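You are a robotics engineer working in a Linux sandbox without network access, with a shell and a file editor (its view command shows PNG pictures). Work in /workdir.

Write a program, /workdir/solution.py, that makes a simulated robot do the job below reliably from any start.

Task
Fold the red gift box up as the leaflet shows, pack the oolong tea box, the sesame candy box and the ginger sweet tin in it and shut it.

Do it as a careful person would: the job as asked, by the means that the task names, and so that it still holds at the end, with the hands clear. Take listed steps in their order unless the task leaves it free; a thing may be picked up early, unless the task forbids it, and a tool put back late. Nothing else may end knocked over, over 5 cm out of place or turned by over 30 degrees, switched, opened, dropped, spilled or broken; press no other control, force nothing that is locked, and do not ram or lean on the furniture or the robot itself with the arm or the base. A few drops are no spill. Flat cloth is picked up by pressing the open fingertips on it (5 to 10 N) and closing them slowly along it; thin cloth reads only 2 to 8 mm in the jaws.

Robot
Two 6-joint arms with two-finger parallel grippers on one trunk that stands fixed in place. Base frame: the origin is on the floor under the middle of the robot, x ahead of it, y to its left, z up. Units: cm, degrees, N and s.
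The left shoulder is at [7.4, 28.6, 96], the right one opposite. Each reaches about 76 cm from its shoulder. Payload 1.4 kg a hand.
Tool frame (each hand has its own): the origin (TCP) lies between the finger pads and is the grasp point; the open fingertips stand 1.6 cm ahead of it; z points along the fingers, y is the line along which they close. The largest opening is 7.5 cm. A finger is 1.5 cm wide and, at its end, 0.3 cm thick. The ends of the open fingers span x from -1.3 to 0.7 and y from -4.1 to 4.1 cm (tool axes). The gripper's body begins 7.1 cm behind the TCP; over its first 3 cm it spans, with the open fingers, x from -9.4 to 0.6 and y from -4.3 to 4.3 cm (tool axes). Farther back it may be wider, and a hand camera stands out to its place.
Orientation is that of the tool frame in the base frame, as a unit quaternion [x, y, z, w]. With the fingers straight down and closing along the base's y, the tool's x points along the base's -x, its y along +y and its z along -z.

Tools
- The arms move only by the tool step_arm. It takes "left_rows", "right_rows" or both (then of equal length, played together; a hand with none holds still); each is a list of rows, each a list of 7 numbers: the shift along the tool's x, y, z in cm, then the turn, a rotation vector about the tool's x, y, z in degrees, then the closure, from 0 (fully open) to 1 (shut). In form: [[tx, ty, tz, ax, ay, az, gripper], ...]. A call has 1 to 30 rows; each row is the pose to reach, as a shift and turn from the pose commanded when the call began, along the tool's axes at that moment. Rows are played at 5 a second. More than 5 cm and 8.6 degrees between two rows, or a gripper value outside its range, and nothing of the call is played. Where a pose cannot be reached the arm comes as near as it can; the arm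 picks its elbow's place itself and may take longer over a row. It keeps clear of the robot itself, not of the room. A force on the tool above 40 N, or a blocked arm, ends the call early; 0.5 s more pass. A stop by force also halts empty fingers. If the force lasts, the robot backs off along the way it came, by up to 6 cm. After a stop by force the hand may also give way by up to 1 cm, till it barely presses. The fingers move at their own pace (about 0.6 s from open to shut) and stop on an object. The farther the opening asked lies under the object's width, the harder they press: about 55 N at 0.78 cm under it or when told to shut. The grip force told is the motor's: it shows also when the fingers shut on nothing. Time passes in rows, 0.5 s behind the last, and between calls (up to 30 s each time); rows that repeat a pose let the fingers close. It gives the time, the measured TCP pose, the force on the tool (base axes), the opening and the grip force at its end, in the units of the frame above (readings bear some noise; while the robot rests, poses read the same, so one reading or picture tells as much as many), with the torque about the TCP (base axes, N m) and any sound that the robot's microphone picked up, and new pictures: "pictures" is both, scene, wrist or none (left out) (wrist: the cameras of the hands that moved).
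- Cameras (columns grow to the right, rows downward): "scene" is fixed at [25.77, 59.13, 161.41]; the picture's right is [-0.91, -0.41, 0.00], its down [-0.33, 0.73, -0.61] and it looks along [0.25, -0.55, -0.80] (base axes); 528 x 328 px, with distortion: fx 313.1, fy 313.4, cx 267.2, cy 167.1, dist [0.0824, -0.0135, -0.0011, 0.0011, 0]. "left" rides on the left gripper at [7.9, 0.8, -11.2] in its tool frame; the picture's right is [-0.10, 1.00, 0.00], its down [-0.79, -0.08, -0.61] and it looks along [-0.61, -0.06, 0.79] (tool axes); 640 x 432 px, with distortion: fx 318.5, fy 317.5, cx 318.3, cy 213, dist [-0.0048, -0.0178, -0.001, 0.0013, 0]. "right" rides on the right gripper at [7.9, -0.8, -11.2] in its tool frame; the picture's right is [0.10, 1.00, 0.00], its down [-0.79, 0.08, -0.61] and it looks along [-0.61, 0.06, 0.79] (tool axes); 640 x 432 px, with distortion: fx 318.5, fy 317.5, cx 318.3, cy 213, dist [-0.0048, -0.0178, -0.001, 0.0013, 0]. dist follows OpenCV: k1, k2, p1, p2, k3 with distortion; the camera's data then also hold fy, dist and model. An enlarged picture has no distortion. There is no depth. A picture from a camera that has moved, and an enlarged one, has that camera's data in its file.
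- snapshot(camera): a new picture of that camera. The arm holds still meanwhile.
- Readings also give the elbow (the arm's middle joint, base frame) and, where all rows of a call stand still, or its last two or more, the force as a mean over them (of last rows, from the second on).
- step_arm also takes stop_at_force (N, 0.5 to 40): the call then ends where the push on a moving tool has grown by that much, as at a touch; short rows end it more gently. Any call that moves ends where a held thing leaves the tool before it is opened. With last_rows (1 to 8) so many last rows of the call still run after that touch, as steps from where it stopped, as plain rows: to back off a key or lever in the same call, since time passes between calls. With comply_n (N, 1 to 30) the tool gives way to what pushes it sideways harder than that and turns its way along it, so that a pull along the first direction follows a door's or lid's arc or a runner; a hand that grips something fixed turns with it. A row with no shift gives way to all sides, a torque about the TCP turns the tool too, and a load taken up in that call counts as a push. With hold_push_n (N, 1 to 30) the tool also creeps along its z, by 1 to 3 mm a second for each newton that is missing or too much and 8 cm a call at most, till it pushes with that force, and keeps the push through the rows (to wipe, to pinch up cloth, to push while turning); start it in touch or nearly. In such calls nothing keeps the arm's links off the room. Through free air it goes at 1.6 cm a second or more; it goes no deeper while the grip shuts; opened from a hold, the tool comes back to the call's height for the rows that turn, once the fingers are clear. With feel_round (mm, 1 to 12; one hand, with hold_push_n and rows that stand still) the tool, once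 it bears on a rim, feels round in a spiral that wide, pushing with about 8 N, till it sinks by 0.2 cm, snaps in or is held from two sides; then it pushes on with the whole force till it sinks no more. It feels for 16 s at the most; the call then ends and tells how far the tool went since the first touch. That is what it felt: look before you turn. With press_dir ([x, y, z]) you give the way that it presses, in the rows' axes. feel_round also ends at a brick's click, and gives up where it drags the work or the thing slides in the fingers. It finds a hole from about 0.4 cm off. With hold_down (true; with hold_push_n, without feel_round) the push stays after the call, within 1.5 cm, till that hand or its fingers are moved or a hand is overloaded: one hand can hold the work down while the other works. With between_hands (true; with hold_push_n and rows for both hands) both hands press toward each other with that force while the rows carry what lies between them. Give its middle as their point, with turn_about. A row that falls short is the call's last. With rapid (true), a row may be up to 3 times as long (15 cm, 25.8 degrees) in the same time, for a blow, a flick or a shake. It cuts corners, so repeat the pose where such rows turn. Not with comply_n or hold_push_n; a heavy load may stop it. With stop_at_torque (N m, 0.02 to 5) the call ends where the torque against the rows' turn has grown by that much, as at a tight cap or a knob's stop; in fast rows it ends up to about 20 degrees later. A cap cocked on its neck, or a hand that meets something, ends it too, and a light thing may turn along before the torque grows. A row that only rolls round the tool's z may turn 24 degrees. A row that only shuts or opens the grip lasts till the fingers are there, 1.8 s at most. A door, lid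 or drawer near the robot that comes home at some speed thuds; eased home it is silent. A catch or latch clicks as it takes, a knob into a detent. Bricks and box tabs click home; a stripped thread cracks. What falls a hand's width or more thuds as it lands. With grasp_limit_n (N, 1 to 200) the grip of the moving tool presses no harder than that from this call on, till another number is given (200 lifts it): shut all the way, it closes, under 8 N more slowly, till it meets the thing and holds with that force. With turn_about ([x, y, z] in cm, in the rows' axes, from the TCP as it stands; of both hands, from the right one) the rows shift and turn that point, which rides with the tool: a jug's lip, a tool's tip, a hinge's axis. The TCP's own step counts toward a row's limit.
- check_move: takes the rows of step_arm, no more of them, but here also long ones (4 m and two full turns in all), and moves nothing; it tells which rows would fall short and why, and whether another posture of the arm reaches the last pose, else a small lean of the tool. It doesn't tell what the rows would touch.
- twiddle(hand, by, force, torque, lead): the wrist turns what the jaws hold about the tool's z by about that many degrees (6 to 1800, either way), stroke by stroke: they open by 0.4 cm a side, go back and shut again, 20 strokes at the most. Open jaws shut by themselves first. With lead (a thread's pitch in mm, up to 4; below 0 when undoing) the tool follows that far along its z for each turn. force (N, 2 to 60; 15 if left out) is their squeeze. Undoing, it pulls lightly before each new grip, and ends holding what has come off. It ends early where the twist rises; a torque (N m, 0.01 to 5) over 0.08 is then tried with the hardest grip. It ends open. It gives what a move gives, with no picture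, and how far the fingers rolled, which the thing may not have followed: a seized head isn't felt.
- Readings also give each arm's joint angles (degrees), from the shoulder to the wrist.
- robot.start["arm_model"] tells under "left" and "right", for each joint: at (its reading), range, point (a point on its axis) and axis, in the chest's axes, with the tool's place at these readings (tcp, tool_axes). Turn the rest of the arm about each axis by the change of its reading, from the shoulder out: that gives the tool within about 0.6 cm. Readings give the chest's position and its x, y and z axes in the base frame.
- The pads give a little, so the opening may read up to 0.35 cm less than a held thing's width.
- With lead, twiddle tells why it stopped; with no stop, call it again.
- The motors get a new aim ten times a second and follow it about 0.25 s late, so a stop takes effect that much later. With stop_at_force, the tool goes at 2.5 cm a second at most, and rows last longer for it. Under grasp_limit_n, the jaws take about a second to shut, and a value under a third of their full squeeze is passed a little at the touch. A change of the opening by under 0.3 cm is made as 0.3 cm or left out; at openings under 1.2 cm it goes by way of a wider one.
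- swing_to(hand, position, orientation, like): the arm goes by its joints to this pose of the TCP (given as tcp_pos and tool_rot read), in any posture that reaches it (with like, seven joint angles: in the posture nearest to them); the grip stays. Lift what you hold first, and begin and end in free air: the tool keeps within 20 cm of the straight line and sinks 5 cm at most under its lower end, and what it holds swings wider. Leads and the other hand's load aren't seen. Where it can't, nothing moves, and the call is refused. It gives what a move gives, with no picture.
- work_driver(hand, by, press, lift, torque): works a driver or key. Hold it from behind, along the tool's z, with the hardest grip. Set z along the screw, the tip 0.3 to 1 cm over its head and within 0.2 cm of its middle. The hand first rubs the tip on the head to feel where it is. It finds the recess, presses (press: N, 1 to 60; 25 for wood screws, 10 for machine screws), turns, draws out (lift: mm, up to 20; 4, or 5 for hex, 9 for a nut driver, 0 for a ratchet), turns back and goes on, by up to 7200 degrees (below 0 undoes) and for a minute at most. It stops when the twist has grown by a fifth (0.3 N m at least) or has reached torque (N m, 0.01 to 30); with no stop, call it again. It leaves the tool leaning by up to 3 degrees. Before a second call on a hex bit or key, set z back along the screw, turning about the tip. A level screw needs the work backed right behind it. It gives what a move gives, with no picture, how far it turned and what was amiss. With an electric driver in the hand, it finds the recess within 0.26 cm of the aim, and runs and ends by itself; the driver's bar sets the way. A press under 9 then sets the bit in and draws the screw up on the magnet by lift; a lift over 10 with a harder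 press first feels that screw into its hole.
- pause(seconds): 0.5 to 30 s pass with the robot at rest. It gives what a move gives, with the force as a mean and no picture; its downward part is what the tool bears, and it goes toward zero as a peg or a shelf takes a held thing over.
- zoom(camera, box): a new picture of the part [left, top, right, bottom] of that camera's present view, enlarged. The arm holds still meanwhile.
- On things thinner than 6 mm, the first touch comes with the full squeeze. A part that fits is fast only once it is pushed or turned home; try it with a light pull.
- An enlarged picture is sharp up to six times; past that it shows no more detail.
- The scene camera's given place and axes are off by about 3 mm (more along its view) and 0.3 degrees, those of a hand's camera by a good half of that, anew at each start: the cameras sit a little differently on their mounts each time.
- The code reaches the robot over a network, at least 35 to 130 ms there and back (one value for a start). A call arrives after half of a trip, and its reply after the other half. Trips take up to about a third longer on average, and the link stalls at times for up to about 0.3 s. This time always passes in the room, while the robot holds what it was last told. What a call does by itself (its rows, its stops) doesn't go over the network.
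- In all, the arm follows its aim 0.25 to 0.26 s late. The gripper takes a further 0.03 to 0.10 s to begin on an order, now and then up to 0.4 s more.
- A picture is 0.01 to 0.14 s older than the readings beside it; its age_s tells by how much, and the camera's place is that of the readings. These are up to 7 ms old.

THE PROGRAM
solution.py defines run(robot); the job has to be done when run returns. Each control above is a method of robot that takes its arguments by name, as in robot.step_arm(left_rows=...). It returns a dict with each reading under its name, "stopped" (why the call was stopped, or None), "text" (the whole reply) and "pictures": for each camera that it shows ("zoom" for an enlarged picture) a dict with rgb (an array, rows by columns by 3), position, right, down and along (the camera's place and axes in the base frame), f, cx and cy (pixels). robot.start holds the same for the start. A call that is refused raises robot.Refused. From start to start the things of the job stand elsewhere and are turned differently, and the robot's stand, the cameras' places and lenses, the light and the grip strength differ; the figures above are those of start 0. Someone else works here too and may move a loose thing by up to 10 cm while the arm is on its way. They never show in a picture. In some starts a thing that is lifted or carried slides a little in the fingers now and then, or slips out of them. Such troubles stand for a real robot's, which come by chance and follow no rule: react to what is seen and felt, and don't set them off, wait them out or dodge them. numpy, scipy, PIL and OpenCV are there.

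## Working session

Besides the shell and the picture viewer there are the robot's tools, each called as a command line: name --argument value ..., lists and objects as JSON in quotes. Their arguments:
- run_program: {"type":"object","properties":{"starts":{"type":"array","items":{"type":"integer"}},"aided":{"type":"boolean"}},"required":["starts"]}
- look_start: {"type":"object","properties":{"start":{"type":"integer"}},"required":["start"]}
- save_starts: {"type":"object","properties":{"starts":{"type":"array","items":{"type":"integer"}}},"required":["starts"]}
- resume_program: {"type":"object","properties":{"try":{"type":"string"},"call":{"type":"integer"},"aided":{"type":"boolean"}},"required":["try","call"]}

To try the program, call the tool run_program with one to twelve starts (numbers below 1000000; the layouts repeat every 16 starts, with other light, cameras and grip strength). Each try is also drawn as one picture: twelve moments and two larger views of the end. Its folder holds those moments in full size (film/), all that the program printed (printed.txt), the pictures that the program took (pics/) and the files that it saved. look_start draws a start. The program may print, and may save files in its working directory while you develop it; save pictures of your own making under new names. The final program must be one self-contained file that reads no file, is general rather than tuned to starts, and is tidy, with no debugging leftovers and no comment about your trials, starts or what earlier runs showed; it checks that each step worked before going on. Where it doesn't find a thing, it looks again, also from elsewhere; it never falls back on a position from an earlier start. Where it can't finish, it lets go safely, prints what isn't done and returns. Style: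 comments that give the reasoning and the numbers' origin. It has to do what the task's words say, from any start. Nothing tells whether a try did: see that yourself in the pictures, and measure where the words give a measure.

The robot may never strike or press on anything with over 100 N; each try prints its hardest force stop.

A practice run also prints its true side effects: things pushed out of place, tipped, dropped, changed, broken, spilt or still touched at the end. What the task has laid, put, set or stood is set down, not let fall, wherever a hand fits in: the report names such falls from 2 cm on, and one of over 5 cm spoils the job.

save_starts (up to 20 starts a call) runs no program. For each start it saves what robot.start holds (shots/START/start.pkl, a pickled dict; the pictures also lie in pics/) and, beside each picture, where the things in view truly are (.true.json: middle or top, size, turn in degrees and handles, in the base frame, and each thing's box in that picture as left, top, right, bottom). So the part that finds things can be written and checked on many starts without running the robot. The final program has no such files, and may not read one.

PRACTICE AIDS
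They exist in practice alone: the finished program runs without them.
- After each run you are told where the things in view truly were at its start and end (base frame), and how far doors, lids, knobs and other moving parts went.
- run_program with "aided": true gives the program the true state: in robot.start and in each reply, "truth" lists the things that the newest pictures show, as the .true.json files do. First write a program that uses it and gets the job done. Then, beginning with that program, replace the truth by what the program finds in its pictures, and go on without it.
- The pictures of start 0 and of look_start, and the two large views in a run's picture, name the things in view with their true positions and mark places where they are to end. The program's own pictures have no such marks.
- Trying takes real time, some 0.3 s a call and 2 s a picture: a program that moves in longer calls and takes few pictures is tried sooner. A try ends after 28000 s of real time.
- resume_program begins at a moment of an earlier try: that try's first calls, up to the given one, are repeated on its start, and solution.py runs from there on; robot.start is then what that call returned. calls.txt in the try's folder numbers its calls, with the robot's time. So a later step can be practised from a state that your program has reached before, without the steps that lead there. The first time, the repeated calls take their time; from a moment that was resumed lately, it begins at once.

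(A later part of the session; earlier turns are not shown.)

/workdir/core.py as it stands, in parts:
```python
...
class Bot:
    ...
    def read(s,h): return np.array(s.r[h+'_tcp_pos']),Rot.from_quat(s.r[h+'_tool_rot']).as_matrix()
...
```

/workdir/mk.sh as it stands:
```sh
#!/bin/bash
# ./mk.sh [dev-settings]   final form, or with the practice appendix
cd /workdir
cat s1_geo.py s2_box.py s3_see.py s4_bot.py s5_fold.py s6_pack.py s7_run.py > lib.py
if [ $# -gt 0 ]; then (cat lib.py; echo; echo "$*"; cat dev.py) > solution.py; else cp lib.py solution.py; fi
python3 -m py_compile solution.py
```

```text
truly, parts that move: red gift box front wall turns from 90 (shut) to 0 (open) degrees: 0 at the start, 0 to 144.4 on the way, 89.4 at the end; red gift box right front ear turns from 90 (shut) to 0 (open) degrees: -0 at the start, -22.1 to 153.2 on the way, 89.6 at the end; red gift box right outer wall turns from 90 (shut) to 0 (open) degrees: 0 at the start, 0 to 90.5 on the way, 89.6 at the end; red gift box left front ear turns from 90 (shut) to 0 (open) degrees: -0 at the start, -22.1 to 153.6 on the way, 89.6 at the end; red gift box right wall top turns from 90 (shut) to 0 (open) degrees: 0 at the start, 0 to 90.5 on the way, 88.4 at the end; red gift box left outer wall turns from 90 (shut) to 0 (open) degrees: 0 at the start, 0 to 90.5 on the way, 89.7 at the end; red gift box right inner wall turns from 90 (shut) to 0 (open) degrees: 0 at the start, 0 to 134.7 on the way, 91 at the end; red gift box back wall turns from 90 (shut) to 0 (open) degrees: -0 at the start, -0 to 159.1 on the way, 90.6 at the end
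The box is folded, packed and shut.

start 207: the program ran to its end; ended at 1449 s after 903 calls; force stops 1, the hardest at 40 N; side effects: none; picture: runs/099_start207/film.png
truly, at the start (base frame, cm): red gift box middle [48.7, 10.7, 74.1], turned 4.0 degrees; oolong tea box middle [50.7, -26.3, 75.5], turned 30.0 degrees; red gift box inside top [48.7, 11.1, 74.3], turned 4.0 degrees; sesame candy box middle [46.9, -19.7, 75.3], turned 30.0 degrees; ginger sweet tin middle [43.0, -12.9, 75.3], turned 30.0 degrees; red gift box left wall top middle [31.3, 9.5, 74.1], turned to 0.0 degrees (shut 90.0, open 0.0); red gift box left outer wall middle [35.0, 9.7, 74.1], turned to 0.0 degrees (shut 90.0, open 0.0); red gift box left inner wall middle [27.6, 9.2, 74.1], turned to 0.0 degrees (shut 90.0, open 0.0); red gift box left front ear middle [36.6, 0.1, 74.1], turned to -0.0 degrees (shut 90.0, open 0.0); red gift box left back ear middle [35.2, 19.4, 74.1], turned to 0.0 degrees (shut 90.0, open 0.0); gift tray middle [46.9, -19.7, 74.7], turned 30.0 degrees; red gift box front wall middle [49.4, 1.0, 74.1], turned to 0.0 degrees (shut 90.0, open 0.0); red gift box back wall middle [48.0, 20.5, 74.1], turned to -0.0 degrees (shut 90.0, open 0.0); red gift box left lid wing middle [35.6, 29.3, 74.1], turned to 0.0 degrees (shut 90.0, open 0.0); red gift box lid middle [47.3, 30.1, 74.1], turned to 0.0 degrees (shut 90.0, open 0.0); red gift box right outer wall middle [62.4, 11.7, 74.1], turned to 0.0 degrees (shut 90.0, open 0.0)
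truly, at the end (base frame, cm): red gift box middle [40.3, 12.7, 74.1], turned -90.0 degrees; red gift box left wall top middle [40.2, 22.8, 81.0], turned to 81.0 degrees (shut 90.0, open 0.0); red gift box left outer wall middle [40.2, 23.1, 77.6], turned to 89.7 degrees (shut 90.0, open 0.0); red gift box left inner wall middle [40.2, 22.4, 77.7], turned to 98.4 degrees (shut 90.0, open 0.0); red gift box left lid wing middle [40.3, 21.9, 78.2], turned to 90.3 degrees (shut 90.0, open 0.0); gift tray middle [47.1, -19.9, 74.7], turned 30.0 degrees; red gift box lid middle [40.3, 12.7, 80.7], turned to 91.5 degrees (shut 90.0, open 0.0); red gift box front wall middle [33.8, 12.7, 77.5], turned to 89.4 degrees (shut 90.0, open 0.0); red gift box tuck flap middle [34.1, 12.7, 77.4], turned to 88.1 degrees (shut 90.0, open 0.0); red gift box back wall middle [46.6, 12.8, 77.6], turned to 90.6 degrees (shut 90.0, open 0.0); red gift box right wall top middle [40.3, 2.7, 81.0], turned to 85.1 degrees (shut 90.0, open 0.0); red gift box right front ear middle [36.8, 2.7, 77.5], turned to 89.6 degrees (shut 90.0, open 0.0); red gift box right outer wall middle [40.3, 2.4, 77.6], turned to 89.6 degrees (shut 90.0, open 0.0); red gift box right inner wall middle [40.3, 3.1, 77.7], turned to 94.3 degrees (shut 90.0, open 0.0); red gift box right lid wing middle [40.4, 3.6, 78.2], turned to 91.5 degrees (shut 90.0, open 0.0)
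truly, parts that move: red gift box left wall top turns from 90 (shut) to 0 (open) degrees: 0 at the start, -0.2 to 82.6 on the way, 81 at the end; red gift box left outer wall turns from 90 (shut) to 0 (open) degrees: 0 at the start, 0 to 90.5 on the way, 89.7 at the end; red gift box left inner wall turns from 90 (shut) to 0 (open) degrees: 0 at the start, 0 to 132 on the way, 98.4 at the end; red gift box left front ear turns from 90 (shut) to 0 (open) degrees: -0 at the start, -21.3 to 148.5 on the way, 89.6 at the end; red gift box left back ear turns from 90 (shut) to 0 (open) degrees: 0 at the start, -73.6 to 155.5 on the way, 89.6 at the end; red gift box front wall turns from 90 (shut) to 0 (open) degrees: 0 at the start, 0 to 144.1 on the way, 89.4 at the end; red gift box back wall turns from 90 (shut) to 0 (open) degrees: -0 at the start, -0 to 160.8 on the way, 90.6 at the end; red gift box left lid wing turns from 90 (shut) to 0 (open) degrees: 0 at the start, 0 to 150.9 on the way, 90.3 at the end
The box is folded, packed and shut.

start 214: the program ran to its end; ended at 1429 s after 965 calls; force stops 0; side effects: none; picture: runs/099_start214/film.png
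truly, at the start (base frame, cm): red gift box middle [37.0, 29.0, 74.1], turned -52.0 degrees; oolong tea box middle [58.6, -10.9, 75.5], turned 132.0 degrees; red gift box inside top [37.3, 29.2, 74.3], turned -52.0 degrees; sesame candy box middle [52.9, -16.0, 75.3], turned 132.0 degrees; ginger sweet tin middle [47.1, -21.2, 75.3], turned 132.0 degrees; red gift box front wall middle [29.3, 22.9, 74.1], turned to 0.0 degrees (shut 90.0, open 0.0); red gift box right front ear middle [37.4, 12.9, 74.1], turned to -0.0 degrees (shut 90.0, open 0.0); red gift box left front ear middle [21.4, 33.1, 74.1], turned to -0.0 degrees (shut 90.0, open 0.0); red gift box right outer wall middle [45.5, 18.2, 74.1], turned to 0.0 degrees (shut 90.0, open 0.0); red gift box left outer wall middle [28.4, 39.8, 74.1], turned to 0.0 degrees (shut 90.0, open 0.0); red gift box back wall middle [44.7, 35.1, 74.1], turned to -0.0 degrees (shut 90.0, open 0.0); red gift box right wall top middle [47.8, 15.3, 74.1], turned to 0.0 degrees (shut 90.0, open 0.0); red gift box left wall top middle [26.1, 42.7, 74.1], turned to 0.0 degrees (shut 90.0, open 0.0); red gift box right back ear middle [52.5, 24.9, 74.1], turned to 0.0 degrees (shut 90.0, open 0.0); red gift box right inner wall middle [50.1, 12.4, 74.1], turned to 0.0 degrees (shut 90.0, open 0.0); red gift box left back ear middle [36.6, 45.1, 74.1], turned to 0.0 degrees (shut 90.0, open 0.0)
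truly, at the end (base frame, cm): red gift box middle [39.2, 11.5, 74.1], turned -90.0 degrees; red gift box left wall top middle [39.2, 21.6, 81.0], turned to 78.8 degrees (shut 90.0, open 0.0); red gift box left outer wall middle [39.2, 21.9, 77.6], turned to 89.7 degrees (shut 90.0, open 0.0); red gift box left inner wall middle [39.2, 21.2, 77.7], turned to 100.5 degrees (shut 90.0, open 0.0); red gift box left lid wing middle [39.3, 20.7, 78.2], turned to 90.9 degrees (shut 90.0, open 0.0); red gift box lid middle [39.3, 11.5, 80.7], turned to 91.5 degrees (shut 90.0, open 0.0); red gift box front wall middle [32.8, 11.5, 77.5], turned to 89.4 degrees (shut 90.0, open 0.0); red gift box tuck flap middle [33.1, 11.5, 77.4], turned to 88.1 degrees (shut 90.0, open 0.0); gift tray middle [53.7, -15.8, 74.7], turned 133.0 degrees; red gift box back wall middle [45.6, 11.5, 77.6], turned to 90.6 degrees (shut 90.0, open 0.0); red gift box right wall top middle [39.2, 1.5, 81.0], turned to 83.8 degrees (shut 90.0, open 0.0); red gift box right front ear middle [35.7, 1.5, 77.5], turned to 89.6 degrees (shut 90.0, open 0.0); red gift box right outer wall middle [39.2, 1.2, 77.6], turned to 89.6 degrees (shut 90.0, open 0.0); red gift box right inner wall middle [39.2, 1.9, 77.7], turned to 95.5 degrees (shut 90.0, open 0.0); red gift box right lid wing middle [39.3, 2.4, 78.2], turned to 90.3 degrees (shut 90.0, open 0.0)
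truly, parts that move: red gift box front wall turns from 90 (shut) to 0 (open) degrees: 0 at the start, 0 to 145 on the way, 89.4 at the end; red gift box right front ear turns from 90 (shut) to 0 (open) degrees: -0 at the start, -23.7 to 153.8 on the way, 89.6 at the end; red gift box left front ear turns from 90 (shut) to 0 (open) degrees: -0 at the start, -23.7 to 147 on the way, 89.6 at the end; red gift box right outer wall turns from 90 (shut) to 0 (open) degrees: 0 at the start, 0 to 90.5 on the way, 89.6 at the end; red gift box left outer wall turns from 90 (shut) to 0 (open) degrees: 0 at the start, -0.1 to 90.5 on the way, 89.7 at the end; red gift box back wall turns from 90 (shut) to 0 (open) degrees: -0 at the start, -0 to 161.3 on the way, 90.6 at the end; red gift box right wall top turns from 90 (shut) to 0 (open) degrees: 0 at the start, -0.1 to 85.9 on the way, 83.8 at the end; red gift box left wall top turns from 90 (shut) to 0 (open) degrees: 0 at the start, 0 to 80.6 on the way, 78.8 at the end
The box is folded, packed and shut.

start 220: the program ran to its end; ended at 1440 s after 966 calls; force stops 0; side effects: none; picture: runs/099_start220/film.png
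truly, at the start (base frame, cm): red gift box middle [44.1, 18.1, 74.1], turned -87.0 degrees; oolong tea box middle [64.2, -31.4, 75.5], turned 14.0 degrees; red gift box inside top [44.5, 18.2, 74.3], turned -87.0 degrees; sesame candy box middle [62.3, -24.0, 75.3], turned 14.0 degrees; ginger sweet tin middle [60.5, -16.4, 75.3], turned 14.0 degrees; red gift box front wall middle [34.4, 17.5, 74.1], turned to 0.0 degrees (shut 90.0, open 0.0); red gift box right front ear middle [35.3, 4.7, 74.1], turned to -0.0 degrees (shut 90.0, open 0.0); red gift box right outer wall middle [45.0, 4.4, 74.1], turned to 0.0 degrees (shut 90.0, open 0.0); red gift box left front ear middle [33.7, 30.4, 74.1], turned to -0.0 degrees (shut 90.0, open 0.0); red gift box right wall top middle [45.2, 0.7, 74.1], turned to 0.0 degrees (shut 90.0, open 0.0); red gift box right inner wall middle [45.4, -3.0, 74.1], turned to 0.0 degrees (shut 90.0, open 0.0); red gift box left outer wall middle [43.3, 31.9, 74.1], turned to 0.0 degrees (shut 90.0, open 0.0); red gift box back wall middle [53.9, 18.7, 74.1], turned to -0.0 degrees (shut 90.0, open 0.0); red gift box right back ear middle [54.6, 5.9, 74.1], turned to 0.0 degrees (shut 90.0, open 0.0); red gift box left wall top middle [43.1, 35.6, 74.1], turned to 0.0 degrees (shut 90.0, open 0.0); red gift box left back ear middle [53.0, 31.6, 74.1], turned to 0.0 degrees (shut 90.0, open 0.0)
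truly, at the end (base frame, cm): red gift box middle [40.8, 11.1, 74.1], turned -91.0 degrees; red gift box left wall top middle [41.0, 21.2, 81.0], turned to 81.2 degrees (shut 90.0, open 0.0); red gift box left outer wall middle [41.0, 21.5, 77.6], turned to 89.7 degrees (shut 90.0, open 0.0); red gift box left lid wing middle [41.1, 20.4, 78.2], turned to 89.6 degrees (shut 90.0, open 0.0); red gift box left inner wall middle [41.0, 20.8, 77.7], turned to 98.1 degrees (shut 90.0, open 0.0); red gift box lid middle [40.9, 11.1, 80.7], turned to 91.5 degrees (shut 90.0, open 0.0); red gift box front wall middle [34.4, 11.3, 77.5], turned to 89.4 degrees (shut 90.0, open 0.0); red gift box tuck flap middle [34.7, 11.3, 77.4], turned to 88.1 degrees (shut 90.0, open 0.0); red gift box right wall top middle [40.6, 1.1, 81.0], turned to 86.3 degrees (shut 90.0, open 0.0); red gift box back wall middle [47.1, 11.0, 77.6], turned to 90.6 degrees (shut 90.0, open 0.0); red gift box right outer wall middle [40.6, 0.8, 77.6], turned to 89.6 degrees (shut 90.0, open 0.0); red gift box right inner wall middle [40.6, 1.5, 77.6], turned to 93.0 degrees (shut 90.0, open 0.0); red gift box right lid wing middle [40.7, 2.0, 78.2], turned to 91.5 degrees (shut 90.0, open 0.0); gift tray middle [62.4, -24.0, 74.7], turned 14.0 degrees
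truly, parts that move: red gift box front wall turns from 90 (shut) to 0 (open) degrees: 0 at the start, 0 to 141.9 on the way, 89.4 at the end; red gift box right front ear turns from 90 (shut) to 0 (open) degrees: -0 at the start, -14.4 to 154.8 on the way, 89.6 at the end; red gift box right outer wall turns from 90 (shut) to 0 (open) degrees: 0 at the start, 0 to 90.5 on the way, 89.6 at the end; red gift box left front ear turns from 90 (shut) to 0 (open) degrees: -0 at the start, -14.4 to 146 on the way, 89.6 at the end; red gift box right wall top turns from 90 (shut) to 0 (open) degrees: 0 at the start, -0.1 to 88.2 on the way, 86.3 at the end; red gift box right inner wall turns from 90 (shut) to 0 (open) degrees: 0 at the start, 0 to 138.6 on the way, 93 at the end; red gift box left outer wall turns from 90 (shut) to 0 (open) degrees: 0 at the start, 0 to 90.5 on the way, 89.7 at the end; red gift box back wall turns from 90 (shut) to 0 (open) degrees: -0 at the start, -0 to 160.3 on the way, 90.6 at the end
The box is folded, packed and shut.

start 196: the program ran to its end; ended at 1469 s after 949 calls; force stops 0; side effects: none; picture: runs/099_start196/film.png
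truly, at the start (base frame, cm): red gift box middle [36.2, 15.2, 74.1], turned -87.0 degrees; oolong tea box middle [56.4, -20.7, 75.5], turned 97.0 degrees; red gift box inside top [36.6, 15.2, 74.3], turned -87.0 degrees; sesame candy box middle [48.9, -21.7, 75.3], turned 97.0 degrees; ginger sweet tin middle [41.2, -22.7, 75.3], turned 97.0 degrees; red gift box front wall middle [26.4, 14.7, 74.1], turned to 0.0 degrees (shut 90.0, open 0.0); red gift box right front ear middle [27.2, 1.8, 74.1], turned to -0.0 degrees (shut 90.0, open 0.0); red gift box right outer wall middle [36.9, 1.4, 74.1], turned to 0.0 degrees (shut 90.0, open 0.0); red gift box right wall top middle [37.1, -2.3, 74.1], turned to 0.0 degrees (shut 90.0, open 0.0); red gift box right inner wall middle [37.3, -6.0, 74.1], turned to 0.0 degrees (shut 90.0, open 0.0); red gift box left front ear middle [25.8, 27.5, 74.1], turned to -0.0 degrees (shut 90.0, open 0.0); red gift box back wall middle [46.0, 15.7, 74.1], turned to -0.0 degrees (shut 90.0, open 0.0); red gift box right back ear middle [46.5, 2.8, 74.1], turned to 0.0 degrees (shut 90.0, open 0.0); red gift box left outer wall middle [35.4, 28.9, 74.1], turned to 0.0 degrees (shut 90.0, open 0.0); red gift box left wall top middle [35.2, 32.6, 74.1], turned to 0.0 degrees (shut 90.0, open 0.0); red gift box left back ear middle [45.2, 28.5, 74.1], turned to 0.0 degrees (shut 90.0, open 0.0)
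truly, at the end (base frame, cm): red gift box middle [40.8, 11.5, 74.1], turned -90.0 degrees; red gift box left wall top middle [40.9, 21.5, 81.0], turned to 79.1 degrees (shut 90.0, open 0.0); red gift box left outer wall middle [40.9, 21.9, 77.6], turned to 89.7 degrees (shut 90.0, open 0.0); red gift box left lid wing middle [40.9, 20.8, 78.2], turned to 89.2 degrees (shut 90.0, open 0.0); red gift box left inner wall middle [40.9, 21.2, 77.7], turned to 100.2 degrees (shut 90.0, open 0.0); gift tray middle [49.1, -21.7, 74.7], turned 97.0 degrees; red gift box lid middle [40.8, 11.5, 80.7], turned to 91.1 degrees (shut 90.0, open 0.0); red gift box front wall middle [34.4, 11.6, 77.5], turned to 89.3 degrees (shut 90.0, open 0.0); red gift box tuck flap middle [34.7, 11.6, 77.4], turned to 88.6 degrees (shut 90.0, open 0.0); red gift box back wall middle [47.1, 11.5, 77.6], turned to 91.0 degrees (shut 90.0, open 0.0); red gift box right wall top middle [40.7, 1.5, 81.0], turned to 80.2 degrees (shut 90.0, open 0.0); red gift box right outer wall middle [40.7, 1.2, 77.6], turned to 89.7 degrees (shut 90.0, open 0.0); red gift box right inner wall middle [40.7, 1.9, 77.7], turned to 99.1 degrees (shut 90.0, open 0.0); red gift box right lid wing middle [40.8, 2.4, 78.2], turned to 92.6 degrees (shut 90.0, open 0.0)
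truly, parts that move: red gift box front wall turns from 90 (shut) to 0 (open) degrees: 0 at the start, 0 to 144.8 on the way, 89.3 at the end; red gift box right front ear turns from 90 (shut) to 0 (open) degrees: -0 at the start, -23.1 to 154.1 on the way, 89.6 at the end; red gift box right outer wall turns from 90 (shut) to 0 (open) degrees: 0 at the start, 0 to 90.5 on the way, 89.7 at the end; red gift box right wall top turns from 90 (shut) to 0 (open) degrees: 0 at the start, 0 to 81.9 on the way, 80.2 at the end; red gift box right inner wall turns from 90 (shut) to 0 (open) degrees: 0 at the start, 0 to 136.1 on the way, 99.1 at the end; red gift box left front ear turns from 90 (shut) to 0 (open) degrees: -0 at the start, -23.1 to 152.1 on the way, 89.6 at the end; red gift box back wall turns from 90 (shut) to 0 (open) degrees: -0 at the start, -0 to 157.6 on the way, 91 at the end; red gift box right back ear turns from 90 (shut) to 0 (open) degrees: 0 at the start, -62.6 to 151.9 on the way, 89.6 at the end
The box is folded, packed and shut.

start 192: the program ran to its end; ended at 1405 s after 868 calls; force stops 0; side effects: none; picture: runs/099_start192/film.png
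truly, at the start (base frame, cm): red gift box middle [48.0, 7.3, 74.1], turned -5.0 degrees; oolong tea box middle [54.4, -26.2, 75.5], turned 125.0 degrees; red gift box inside top [48.1, 7.7, 74.3], turned -5.0 degrees; sesame candy box middle [48.2, -30.6, 75.3], turned 125.0 degrees; ginger sweet tin middle [41.9, -35.1, 75.3], turned 125.0 degrees; red gift box left inner wall middle [27.0, 9.4, 74.1], turned to 0.0 degrees (shut 90.0, open 0.0); red gift box left wall top middle [30.6, 9.0, 74.1], turned to 0.0 degrees (shut 90.0, open 0.0); red gift box left outer wall middle [34.4, 8.7, 74.1], turned to 0.0 degrees (shut 90.0, open 0.0); red gift box left front ear middle [34.3, -1.1, 74.1], turned to -0.0 degrees (shut 90.0, open 0.0); red gift box left back ear middle [36.2, 18.2, 74.1], turned to 0.0 degrees (shut 90.0, open 0.0); gift tray middle [48.2, -30.6, 74.7], turned 125.0 degrees; red gift box front wall middle [47.1, -2.4, 74.1], turned to 0.0 degrees (shut 90.0, open 0.0); red gift box left lid wing middle [38.2, 27.9, 74.1], turned to 0.0 degrees (shut 90.0, open 0.0); red gift box back wall middle [49.0, 17.1, 74.1], turned to -0.0 degrees (shut 90.0, open 0.0); red gift box lid middle [49.9, 26.7, 74.1], turned to 0.0 degrees (shut 90.0, open 0.0); red gift box right outer wall middle [61.7, 6.0, 74.1], turned to 0.0 degrees (shut 90.0, open 0.0)
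truly, at the end (base frame, cm): red gift box middle [41.4, 11.0, 74.1], turned -91.0 degrees; red gift box left wall top middle [41.5, 21.0, 81.0], turned to 85.2 degrees (shut 90.0, open 0.0); red gift box left outer wall middle [41.5, 21.4, 77.6], turned to 89.6 degrees (shut 90.0, open 0.0); gift tray middle [48.3, -30.6, 74.7], turned 125.0 degrees; red gift box left lid wing middle [41.6, 20.2, 78.2], turned to 89.9 degrees (shut 90.0, open 0.0); red gift box left inner wall middle [41.5, 20.6, 77.7], turned to 94.2 degrees (shut 90.0, open 0.0); red gift box lid middle [41.4, 11.0, 80.7], turned to 91.2 degrees (shut 90.0, open 0.0); red gift box front wall middle [35.0, 11.1, 77.5], turned to 89.4 degrees (shut 90.0, open 0.0); red gift box tuck flap middle [35.3, 11.1, 77.4], turned to 88.4 degrees (shut 90.0, open 0.0); red gift box right wall top middle [41.3, 1.0, 81.0], turned to 88.2 degrees (shut 90.0, open 0.0); red gift box back wall middle [47.7, 10.9, 77.6], turned to 90.9 degrees (shut 90.0, open 0.0); red gift box right outer wall middle [41.3, 0.7, 77.6], turned to 89.6 degrees (shut 90.0, open 0.0); red gift box right inner wall middle [41.3, 1.4, 77.6], turned to 91.2 degrees (shut 90.0, open 0.0); red gift box right lid wing middle [41.3, 1.9, 78.2], turned to 91.2 degrees (shut 90.0, open 0.0)
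truly, parts that move: red gift box left inner wall turns from 90 (shut) to 0 (open) degrees: 0 at the start, 0 to 110.3 on the way, 94.2 at the end; red gift box left wall top turns from 90 (shut) to 0 (open) degrees: 0 at the start, 0 to 98.7 on the way, 85.2 at the end; red gift box left outer wall turns from 90 (shut) to 0 (open) degrees: 0 at the start, 0 to 90.4 on the way, 89.6 at the end; red gift box left front ear turns from 90 (shut) to 0 (open) degrees: -0 at the start, -18 to 148.9 on the way, 89.6 at the end; red gift box left back ear turns from 90 (shut) to 0 (open) degrees: 0 at the start, -42 to 159.7 on the way, 89.6 at the end; red gift box front wall turns from 90 (shut) to 0 (open) degrees: 0 at the start, 0 to 142.9 on the way, 89.4 at the end; red gift box left lid wing turns from 90 (shut) to 0 (open) degrees: 0 at the start, 0 to 150.4 on the way, 89.9 at the end; red gift box back wall turns from 90 (shut) to 0 (open) degrees: -0 at the start, -0 to 151.6 on the way, 90.9 at the end
The box is folded, packed and shut.

start 205: the program ran to its end; ended at 1456 s after 935 calls; force stops 0; side effects: none; picture: runs/099_start205/film.png
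truly, at the start (base frame, cm): red gift box middle [48.8, 13.0, 74.1], turned -32.0 degrees; oolong tea box middle [35.1, -15.4, 75.5], turned -95.0 degrees; red gift box inside top [49.0, 13.3, 74.3], turned -32.0 degrees; sesame candy box middle [42.7, -16.0, 75.3], turned -95.0 degrees; ginger sweet tin middle [50.5, -16.6, 75.3], turned -95.0 degrees; red gift box left front ear middle [32.8, 11.6, 74.1], turned to -0.0 degrees (shut 90.0, open 0.0); gift tray middle [42.7, -16.0, 74.7], turned -95.0 degrees; red gift box left outer wall middle [37.1, 20.2, 74.1], turned to 0.0 degrees (shut 90.0, open 0.0); red gift box left wall top middle [34.0, 22.2, 74.1], turned to 0.0 degrees (shut 90.0, open 0.0); red gift box left inner wall middle [30.8, 24.1, 74.1], turned to 0.0 degrees (shut 90.0, open 0.0); red gift box front wall middle [43.7, 4.7, 74.1], turned to 0.0 degrees (shut 90.0, open 0.0); red gift box left back ear middle [43.0, 28.0, 74.1], turned to 0.0 degrees (shut 90.0, open 0.0); red gift box back wall middle [54.0, 21.3, 74.1], turned to -0.0 degrees (shut 90.0, open 0.0); red gift box right front ear middle [54.6, -2.0, 74.1], turned to -0.0 degrees (shut 90.0, open 0.0); red gift box left lid wing middle [49.1, 35.8, 74.1], turned to 0.0 degrees (shut 90.0, open 0.0); red gift box right outer wall middle [60.5, 5.7, 74.1], turned to 0.0 degrees (shut 90.0, open 0.0)
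truly, at the end (base frame, cm): red gift box middle [40.1, 11.5, 74.1], turned -90.0 degrees; red gift box left wall top middle [40.2, 21.5, 81.0], turned to 83.9 degrees (shut 90.0, open 0.0); red gift box left outer wall middle [40.2, 21.9, 77.6], turned to 89.6 degrees (shut 90.0, open 0.0); red gift box left inner wall middle [40.2, 21.1, 77.7], turned to 95.4 degrees (shut 90.0, open 0.0); red gift box left lid wing middle [40.3, 20.7, 78.2], turned to 90.9 degrees (shut 90.0, open 0.0); gift tray middle [42.8, -15.9, 74.7], turned -94.0 degrees; red gift box lid middle [40.2, 11.5, 80.7], turned to 91.5 degrees (shut 90.0, open 0.0); red gift box front wall middle [33.7, 11.5, 77.5], turned to 89.4 degrees (shut 90.0, open 0.0); red gift box tuck flap middle [34.0, 11.5, 77.4], turned to 88.1 degrees (shut 90.0, open 0.0); red gift box back wall middle [46.5, 11.5, 77.6], turned to 90.6 degrees (shut 90.0, open 0.0); red gift box right wall top middle [40.1, 1.5, 81.0], turned to 81.0 degrees (shut 90.0, open 0.0); red gift box right front ear middle [36.5, 1.5, 77.5], turned to 89.6 degrees (shut 90.0, open 0.0); red gift box right outer wall middle [40.1, 1.2, 77.6], turned to 89.7 degrees (shut 90.0, open 0.0); red gift box right inner wall middle [40.1, 1.9, 77.7], turned to 98.3 degrees (shut 90.0, open 0.0)
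truly, parts that move: red gift box left front ear turns from 90 (shut) to 0 (open) degrees: -0 at the start, -23.2 to 153.3 on the way, 89.6 at the end; red gift box left outer wall turns from 90 (shut) to 0 (open) degrees: 0 at the start, -0.1 to 90.4 on the way, 89.6 at the end; red gift box left wall top turns from 90 (shut) to 0 (open) degrees: 0 at the start, 0 to 85.7 on the way, 83.9 at the end; red gift box left inner wall turns from 90 (shut) to 0 (open) degrees: 0 at the start, 0 to 122.2 on the way, 95.4 at the end; red gift box front wall turns from 90 (shut) to 0 (open) degrees: 0 at the start, 0 to 144.8 on the way, 89.4 at the end; red gift box left back ear turns from 90 (shut) to 0 (open) degrees: 0 at the start, -74 to 157.8 on the way, 89.6 at the end; red gift box back wall turns from 90 (shut) to 0 (open) degrees: -0 at the start, -0 to 160.9 on the way, 90.6 at the end; red gift box right front ear turns from 90 (shut) to 0 (open) degrees: -0 at the start, -23.2 to 159.2 on the way, 89.6 at the end
The box is folded, packed and shut.
```

```bash
cd /workdir && ./mk.sh && cp solution.py old/solution_100.py && wc solution.py && grep -n -i -E "KINK|FILM|WATCH|truth|practice|debug|trial|MODE" solution.py | head -20; awk 'length>120' solution.py | wc -l; python3 -c "import ast;ast.parse(open('solution.py').read())"; python3 -m pyflakes solution.py 2>/dev/null | head
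```

```text
  2839  19164 138922 solution.py
114:            trials = [best + k * size * np.array(axis) for axis in axes for k in (1, -1)]
115:            costs = [cost(trial) for trial in trials]
118:            least, best = min(costs), trials[np.argmin(costs)]
143:    """Kinematics from robot.start['arm_model'], and the arm's shape as a set of spheres."""
147:    def __init__(self, model, chest, hand):
149:        self.zero = np.array(model['at'])[self.JOINTS]
150:        self.low, self.high = np.array(model['range'])[self.JOINTS].T
151:        self.points = np.array(model['point'])[self.JOINTS] + chest
152:        self.axes = np.array(model['axis'])[self.JOINTS]
153:        self.tcp = np.array(model['tcp']) + chest
154:        self.tool = Rotation.from_matrix(np.array(model['tool_axes']).T).as_matrix()
181:        trial, least, damping = np.clip(q, low, self.high), np.inf, 1
183:            p1, R1, points, axes = self.chain(trial)
186:                q, error, least, damping = trial, left, np.linalg.norm(left), max(damping / 4, 1)
198:            trial = np.clip(q + step * min(1, 25 / np.abs(step).max()), low, self.high)
641:            # An edge is good to 1.5 pixels and the model to 1.5 mm; creases are less sharp.
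679:        trial = Box(place, box.angles)
682:        refine(trial, views, hinges, moved, reaches, among=among)
684:                                 + [[(trial.angles[name] - box.angles[name]) / 4 for name in hinges]])
685:        score = sum(edge_score(view, trial.frames(), among, .1) for view in views) - 3 * strayed @ strayed
14
```

run_program --starts '[221,222,223,224,225,226,227,228,229,230]' --aided false

```text
start 221: the program ran to its end; ended at 1403 s after 894 calls; force stops 0; side effects: none; picture: runs/100_start221/film.png
truly, at the start (base frame, cm): red gift box middle [48.8, 13.0, 74.1], turned -32.0 degrees; oolong tea box middle [35.1, -15.4, 75.5], turned -95.0 degrees; red gift box inside top [49.0, 13.3, 74.3], turned -32.0 degrees; sesame candy box middle [42.7, -16.0, 75.3], turned -95.0 degrees; ginger sweet tin middle [50.5, -16.6, 75.3], turned -95.0 degrees; red gift box left front ear middle [32.8, 11.6, 74.1], turned to -0.0 degrees (shut 90.0, open 0.0); red gift box left wall top middle [34.0, 22.2, 74.1], turned to 0.0 degrees (shut 90.0, open 0.0); red gift box left inner wall middle [30.8, 24.1, 74.1], turned to 0.0 degrees (shut 90.0, open 0.0); red gift box left outer wall middle [37.1, 20.2, 74.1], turned to 0.0 degrees (shut 90.0, open 0.0); red gift box front wall middle [43.7, 4.7, 74.1], turned to 0.0 degrees (shut 90.0, open 0.0); red gift box left back ear middle [43.0, 28.0, 74.1], turned to 0.0 degrees (shut 90.0, open 0.0); red gift box back wall middle [54.0, 21.3, 74.1], turned to -0.0 degrees (shut 90.0, open 0.0); gift tray middle [42.7, -16.0, 74.7], turned -95.0 degrees; red gift box right front ear middle [54.6, -2.0, 74.1], turned to -0.0 degrees (shut 90.0, open 0.0); red gift box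 left lid wing middle [49.1, 35.8, 74.1], turned to 0.0 degrees (shut 90.0, open 0.0); red gift box right outer wall middle [60.5, 5.7, 74.1], turned to 0.0 degrees (shut 90.0, open 0.0)
truly, at the end (base frame, cm): red gift box middle [41.0, 10.7, 74.1], turned -90.0 degrees; red gift box left wall top middle [41.0, 20.8, 81.0], turned to 88.4 degrees (shut 90.0, open 0.0); red gift box left outer wall middle [41.0, 21.1, 77.6], turned to 89.6 degrees (shut 90.0, open 0.0); red gift box left lid wing middle [41.1, 19.9, 78.2], turned to 91.7 degrees (shut 90.0, open 0.0); gift tray middle [42.7, -16.0, 74.7], turned -95.0 degrees; red gift box lid middle [41.0, 10.7, 80.7], turned to 91.5 degrees (shut 90.0, open 0.0); red gift box front wall middle [34.5, 10.8, 77.5], turned to 89.4 degrees (shut 90.0, open 0.0); red gift box tuck flap middle [34.8, 10.8, 77.4], turned to 88.1 degrees (shut 90.0, open 0.0); red gift box right wall top middle [40.9, 0.7, 81.0], turned to 89.7 degrees (shut 90.0, open 0.0); red gift box back wall middle [47.3, 10.7, 77.6], turned to 90.6 degrees (shut 90.0, open 0.0); red gift box right outer wall middle [40.9, 0.4, 77.6], turned to 89.6 degrees (shut 90.0, open 0.0); red gift box right inner wall middle [40.9, 1.1, 77.6], turned to 89.7 degrees (shut 90.0, open 0.0); red gift box right lid wing middle [41.0, 1.6, 78.2], turned to 91.2 degrees (shut 90.0, open 0.0)
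truly, parts that move: red gift box left front ear turns from 90 (shut) to 0 (open) degrees: -0 at the start, -12.4 to 148.2 on the way, 89.6 at the end; red gift box left wall top turns from 90 (shut) to 0 (open) degrees: 0 at the start, 0 to 93.6 on the way, 88.4 at the end; red gift box left inner wall turns from 90 (shut) to 0 (open) degrees: 0 at the start, 0 to 105.3 on the way, 91 at the end; red gift box left outer wall turns from 90 (shut) to 0 (open) degrees: 0 at the start, 0 to 90.4 on the way, 89.6 at the end; red gift box front wall turns from 90 (shut) to 0 (open) degrees: 0 at the start, 0 to 140.9 on the way, 89.4 at the end; red gift box left back ear turns from 90 (shut) to 0 (open) degrees: 0 at the start, -72.6 to 156.3 on the way, 89.6 at the end; red gift box back wall turns from 90 (shut) to 0 (open) degrees: -0 at the start, -0 to 160.6 on the way, 90.6 at the end; red gift box right front ear turns from 90 (shut) to 0 (open) degrees: -0 at the start, -12.4 to 153.4 on the way, 89.6 at the end
The box is folded, packed and shut.

start 222: the program ran to its end; ended at 1425 s after 938 calls; force stops 0; side effects: none; picture: runs/100_start222/film.png
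truly, at the start (base frame, cm): red gift box middle [35.1, 17.5, 74.1], turned -98.0 degrees; oolong tea box middle [26.9, -28.1, 75.5], turned -78.0 degrees; red gift box inside top [35.5, 17.5, 74.3], turned -98.0 degrees; sesame candy box middle [34.4, -26.6, 75.3], turned -78.0 degrees; ginger sweet tin middle [42.0, -25.0, 75.3], turned -78.0 degrees; gift tray middle [34.4, -26.6, 74.7], turned -78.0 degrees; red gift box right outer wall middle [33.2, 3.9, 74.1], turned to 0.0 degrees (shut 90.0, open 0.0); red gift box right front ear middle [23.8, 6.1, 74.1], turned to -0.0 degrees (shut 90.0, open 0.0); red gift box front wall middle [25.4, 18.9, 74.1], turned to 0.0 degrees (shut 90.0, open 0.0); red gift box right wall top middle [32.7, 0.2, 74.1], turned to 0.0 degrees (shut 90.0, open 0.0); red gift box right back ear middle [42.9, 3.5, 74.1], turned to 0.0 degrees (shut 90.0, open 0.0); red gift box back wall middle [44.8, 16.2, 74.1], turned to -0.0 degrees (shut 90.0, open 0.0); red gift box right inner wall middle [32.2, -3.4, 74.1], turned to 0.0 degrees (shut 90.0, open 0.0); red gift box left outer wall middle [37.0, 31.2, 74.1], turned to 0.0 degrees (shut 90.0, open 0.0); red gift box left front ear middle [27.3, 31.6, 74.1], turned to -0.0 degrees (shut 90.0, open 0.0); red gift box right lid wing middle [52.9, 3.2, 74.1], turned to 0.0 degrees (shut 90.0, open 0.0)
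truly, at the end (base frame, cm): red gift box middle [39.9, 11.0, 74.1], turned -91.0 degrees; gift tray middle [34.1, -26.7, 74.7], turned -78.0 degrees; red gift box left wall top middle [40.0, 21.0, 81.0], turned to 89.2 degrees (shut 90.0, open 0.0); red gift box left outer wall middle [40.0, 21.4, 77.6], turned to 89.6 degrees (shut 90.0, open 0.0); red gift box left lid wing middle [40.0, 20.1, 78.2], turned to 92.1 degrees (shut 90.0, open 0.0); red gift box lid middle [39.9, 11.0, 80.7], turned to 91.5 degrees (shut 90.0, open 0.0); red gift box front wall middle [33.4, 11.1, 77.5], turned to 89.4 degrees (shut 90.0, open 0.0); red gift box tuck flap middle [33.7, 11.1, 77.4], turned to 88.1 degrees (shut 90.0, open 0.0); red gift box right wall top middle [39.7, 1.0, 81.0], turned to 87.9 degrees (shut 90.0, open 0.0); red gift box back wall middle [46.2, 10.9, 77.6], turned to 90.6 degrees (shut 90.0, open 0.0); red gift box right front ear middle [36.2, 1.0, 77.5], turned to 89.6 degrees (shut 90.0, open 0.0); red gift box right outer wall middle [39.7, 0.7, 77.6], turned to 89.6 degrees (shut 90.0, open 0.0); red gift box right inner wall middle [39.8, 1.4, 77.6], turned to 91.5 degrees (shut 90.0, open 0.0); red gift box right lid wing middle [39.9, 1.9, 78.2], turned to 91.0 degrees (shut 90.0, open 0.0)
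truly, parts that move: red gift box right outer wall turns from 90 (shut) to 0 (open) degrees: 0 at the start, 0 to 90.5 on the way, 89.6 at the end; red gift box right front ear turns from 90 (shut) to 0 (open) degrees: -0 at the start, -21.3 to 154.6 on the way, 89.6 at the end; red gift box front wall turns from 90 (shut) to 0 (open) degrees: 0 at the start, 0 to 144.1 on the way, 89.4 at the end; red gift box right wall top turns from 90 (shut) to 0 (open) degrees: 0 at the start, -0.1 to 89.9 on the way, 87.9 at the end; red gift box right back ear turns from 90 (shut) to 0 (open) degrees: 0 at the start, -70.4 to 153.5 on the way, 89.6 at the end; red gift box back wall turns from 90 (shut) to 0 (open) degrees: -0 at the start, -0 to 159.9 on the way, 90.6 at the end; red gift box right inner wall turns from 90 (shut) to 0 (open) degrees: 0 at the start, 0 to 137.6 on the way, 91.5 at the end; red gift box left outer wall turns from 90 (shut) to 0 (open) degrees: 0 at the start, 0 to 90.4 on the way, 89.6 at the end
The box is folded, packed and shut.

start 223: the program ran to its end; ended at 1382 s after 855 calls; force stops 0; side effects: none; picture: runs/100_start223/film.png
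truly, at the start (base frame, cm): red gift box middle [48.7, 10.7, 74.1], turned 4.0 degrees; oolong tea box middle [50.7, -26.2, 75.5], turned 30.0 degrees; red gift box inside top [48.7, 11.1, 74.3], turned 4.0 degrees; sesame candy box middle [46.9, -19.7, 75.3], turned 30.0 degrees; ginger sweet tin middle [43.0, -12.9, 75.3], turned 30.0 degrees; red gift box left wall top middle [31.3, 9.5, 74.1], turned to 0.0 degrees (shut 90.0, open 0.0); red gift box left outer wall middle [35.0, 9.7, 74.1], turned to 0.0 degrees (shut 90.0, open 0.0); red gift box left inner wall middle [27.6, 9.2, 74.1], turned to 0.0 degrees (shut 90.0, open 0.0); red gift box left front ear middle [36.6, 0.2, 74.1], turned to -0.0 degrees (shut 90.0, open 0.0); red gift box left back ear middle [35.2, 19.4, 74.1], turned to 0.0 degrees (shut 90.0, open 0.0); red gift box front wall middle [49.4, 1.0, 74.1], turned to 0.0 degrees (shut 90.0, open 0.0); red gift box back wall middle [48.0, 20.5, 74.1], turned to -0.0 degrees (shut 90.0, open 0.0); red gift box left lid wing middle [35.6, 29.4, 74.1], turned to 0.0 degrees (shut 90.0, open 0.0); red gift box lid middle [47.3, 30.1, 74.1], turned to 0.0 degrees (shut 90.0, open 0.0); red gift box right outer wall middle [62.4, 11.7, 74.1], turned to 0.0 degrees (shut 90.0, open 0.0); red gift box right front ear middle [62.3, 2.0, 74.1], turned to -0.0 degrees (shut 90.0, open 0.0)
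truly, at the end (base frame, cm): red gift box middle [39.8, 11.1, 74.1], turned -91.0 degrees; red gift box left wall top middle [39.9, 21.1, 81.0], turned to 87.0 degrees (shut 90.0, open 0.0); red gift box left outer wall middle [39.9, 21.4, 77.6], turned to 89.6 degrees (shut 90.0, open 0.0); red gift box left lid wing middle [39.9, 20.3, 78.2], turned to 89.1 degrees (shut 90.0, open 0.0); red gift box left inner wall middle [39.9, 20.7, 77.6], turned to 92.4 degrees (shut 90.0, open 0.0); gift tray middle [47.1, -19.6, 74.7], turned 30.0 degrees; red gift box lid middle [39.8, 11.1, 80.7], turned to 91.2 degrees (shut 90.0, open 0.0); red gift box front wall middle [33.3, 11.2, 77.5], turned to 89.4 degrees (shut 90.0, open 0.0); red gift box tuck flap middle [33.6, 11.1, 77.4], turned to 88.5 degrees (shut 90.0, open 0.0); red gift box right wall top middle [39.6, 1.0, 81.0], turned to 89.3 degrees (shut 90.0, open 0.0); red gift box back wall middle [46.1, 11.0, 77.6], turned to 91.0 degrees (shut 90.0, open 0.0); red gift box right outer wall middle [39.6, 0.7, 77.6], turned to 89.6 degrees (shut 90.0, open 0.0); red gift box right inner wall middle [39.6, 1.4, 77.6], turned to 90.1 degrees (shut 90.0, open 0.0); red gift box right lid wing middle [39.7, 1.9, 78.2], turned to 90.9 degrees (shut 90.0, open 0.0)
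truly, parts that move: red gift box left wall top turns from 90 (shut) to 0 (open) degrees: 0 at the start, 0 to 89.6 on the way, 87 at the end; red gift box left outer wall turns from 90 (shut) to 0 (open) degrees: 0 at the start, 0 to 90.4 on the way, 89.6 at the end; red gift box left inner wall turns from 90 (shut) to 0 (open) degrees: 0 at the start, 0 to 106.4 on the way, 92.4 at the end; red gift box left front ear turns from 90 (shut) to 0 (open) degrees: -0 at the start, -18.7 to 149.5 on the way, 89.6 at the end; red gift box left back ear turns from 90 (shut) to 0 (open) degrees: 0 at the start, -66.3 to 156.4 on the way, 89.6 at the end; red gift box front wall turns from 90 (shut) to 0 (open) degrees: 0 at the start, 0 to 143.2 on the way, 89.4 at the end; red gift box back wall turns from 90 (shut) to 0 (open) degrees: -0 at the start, -0 to 158.8 on the way, 91 at the end; red gift box left lid wing turns from 90 (shut) to 0 (open) degrees: 0 at the start, 0 to 148.7 on the way, 89.1 at the end
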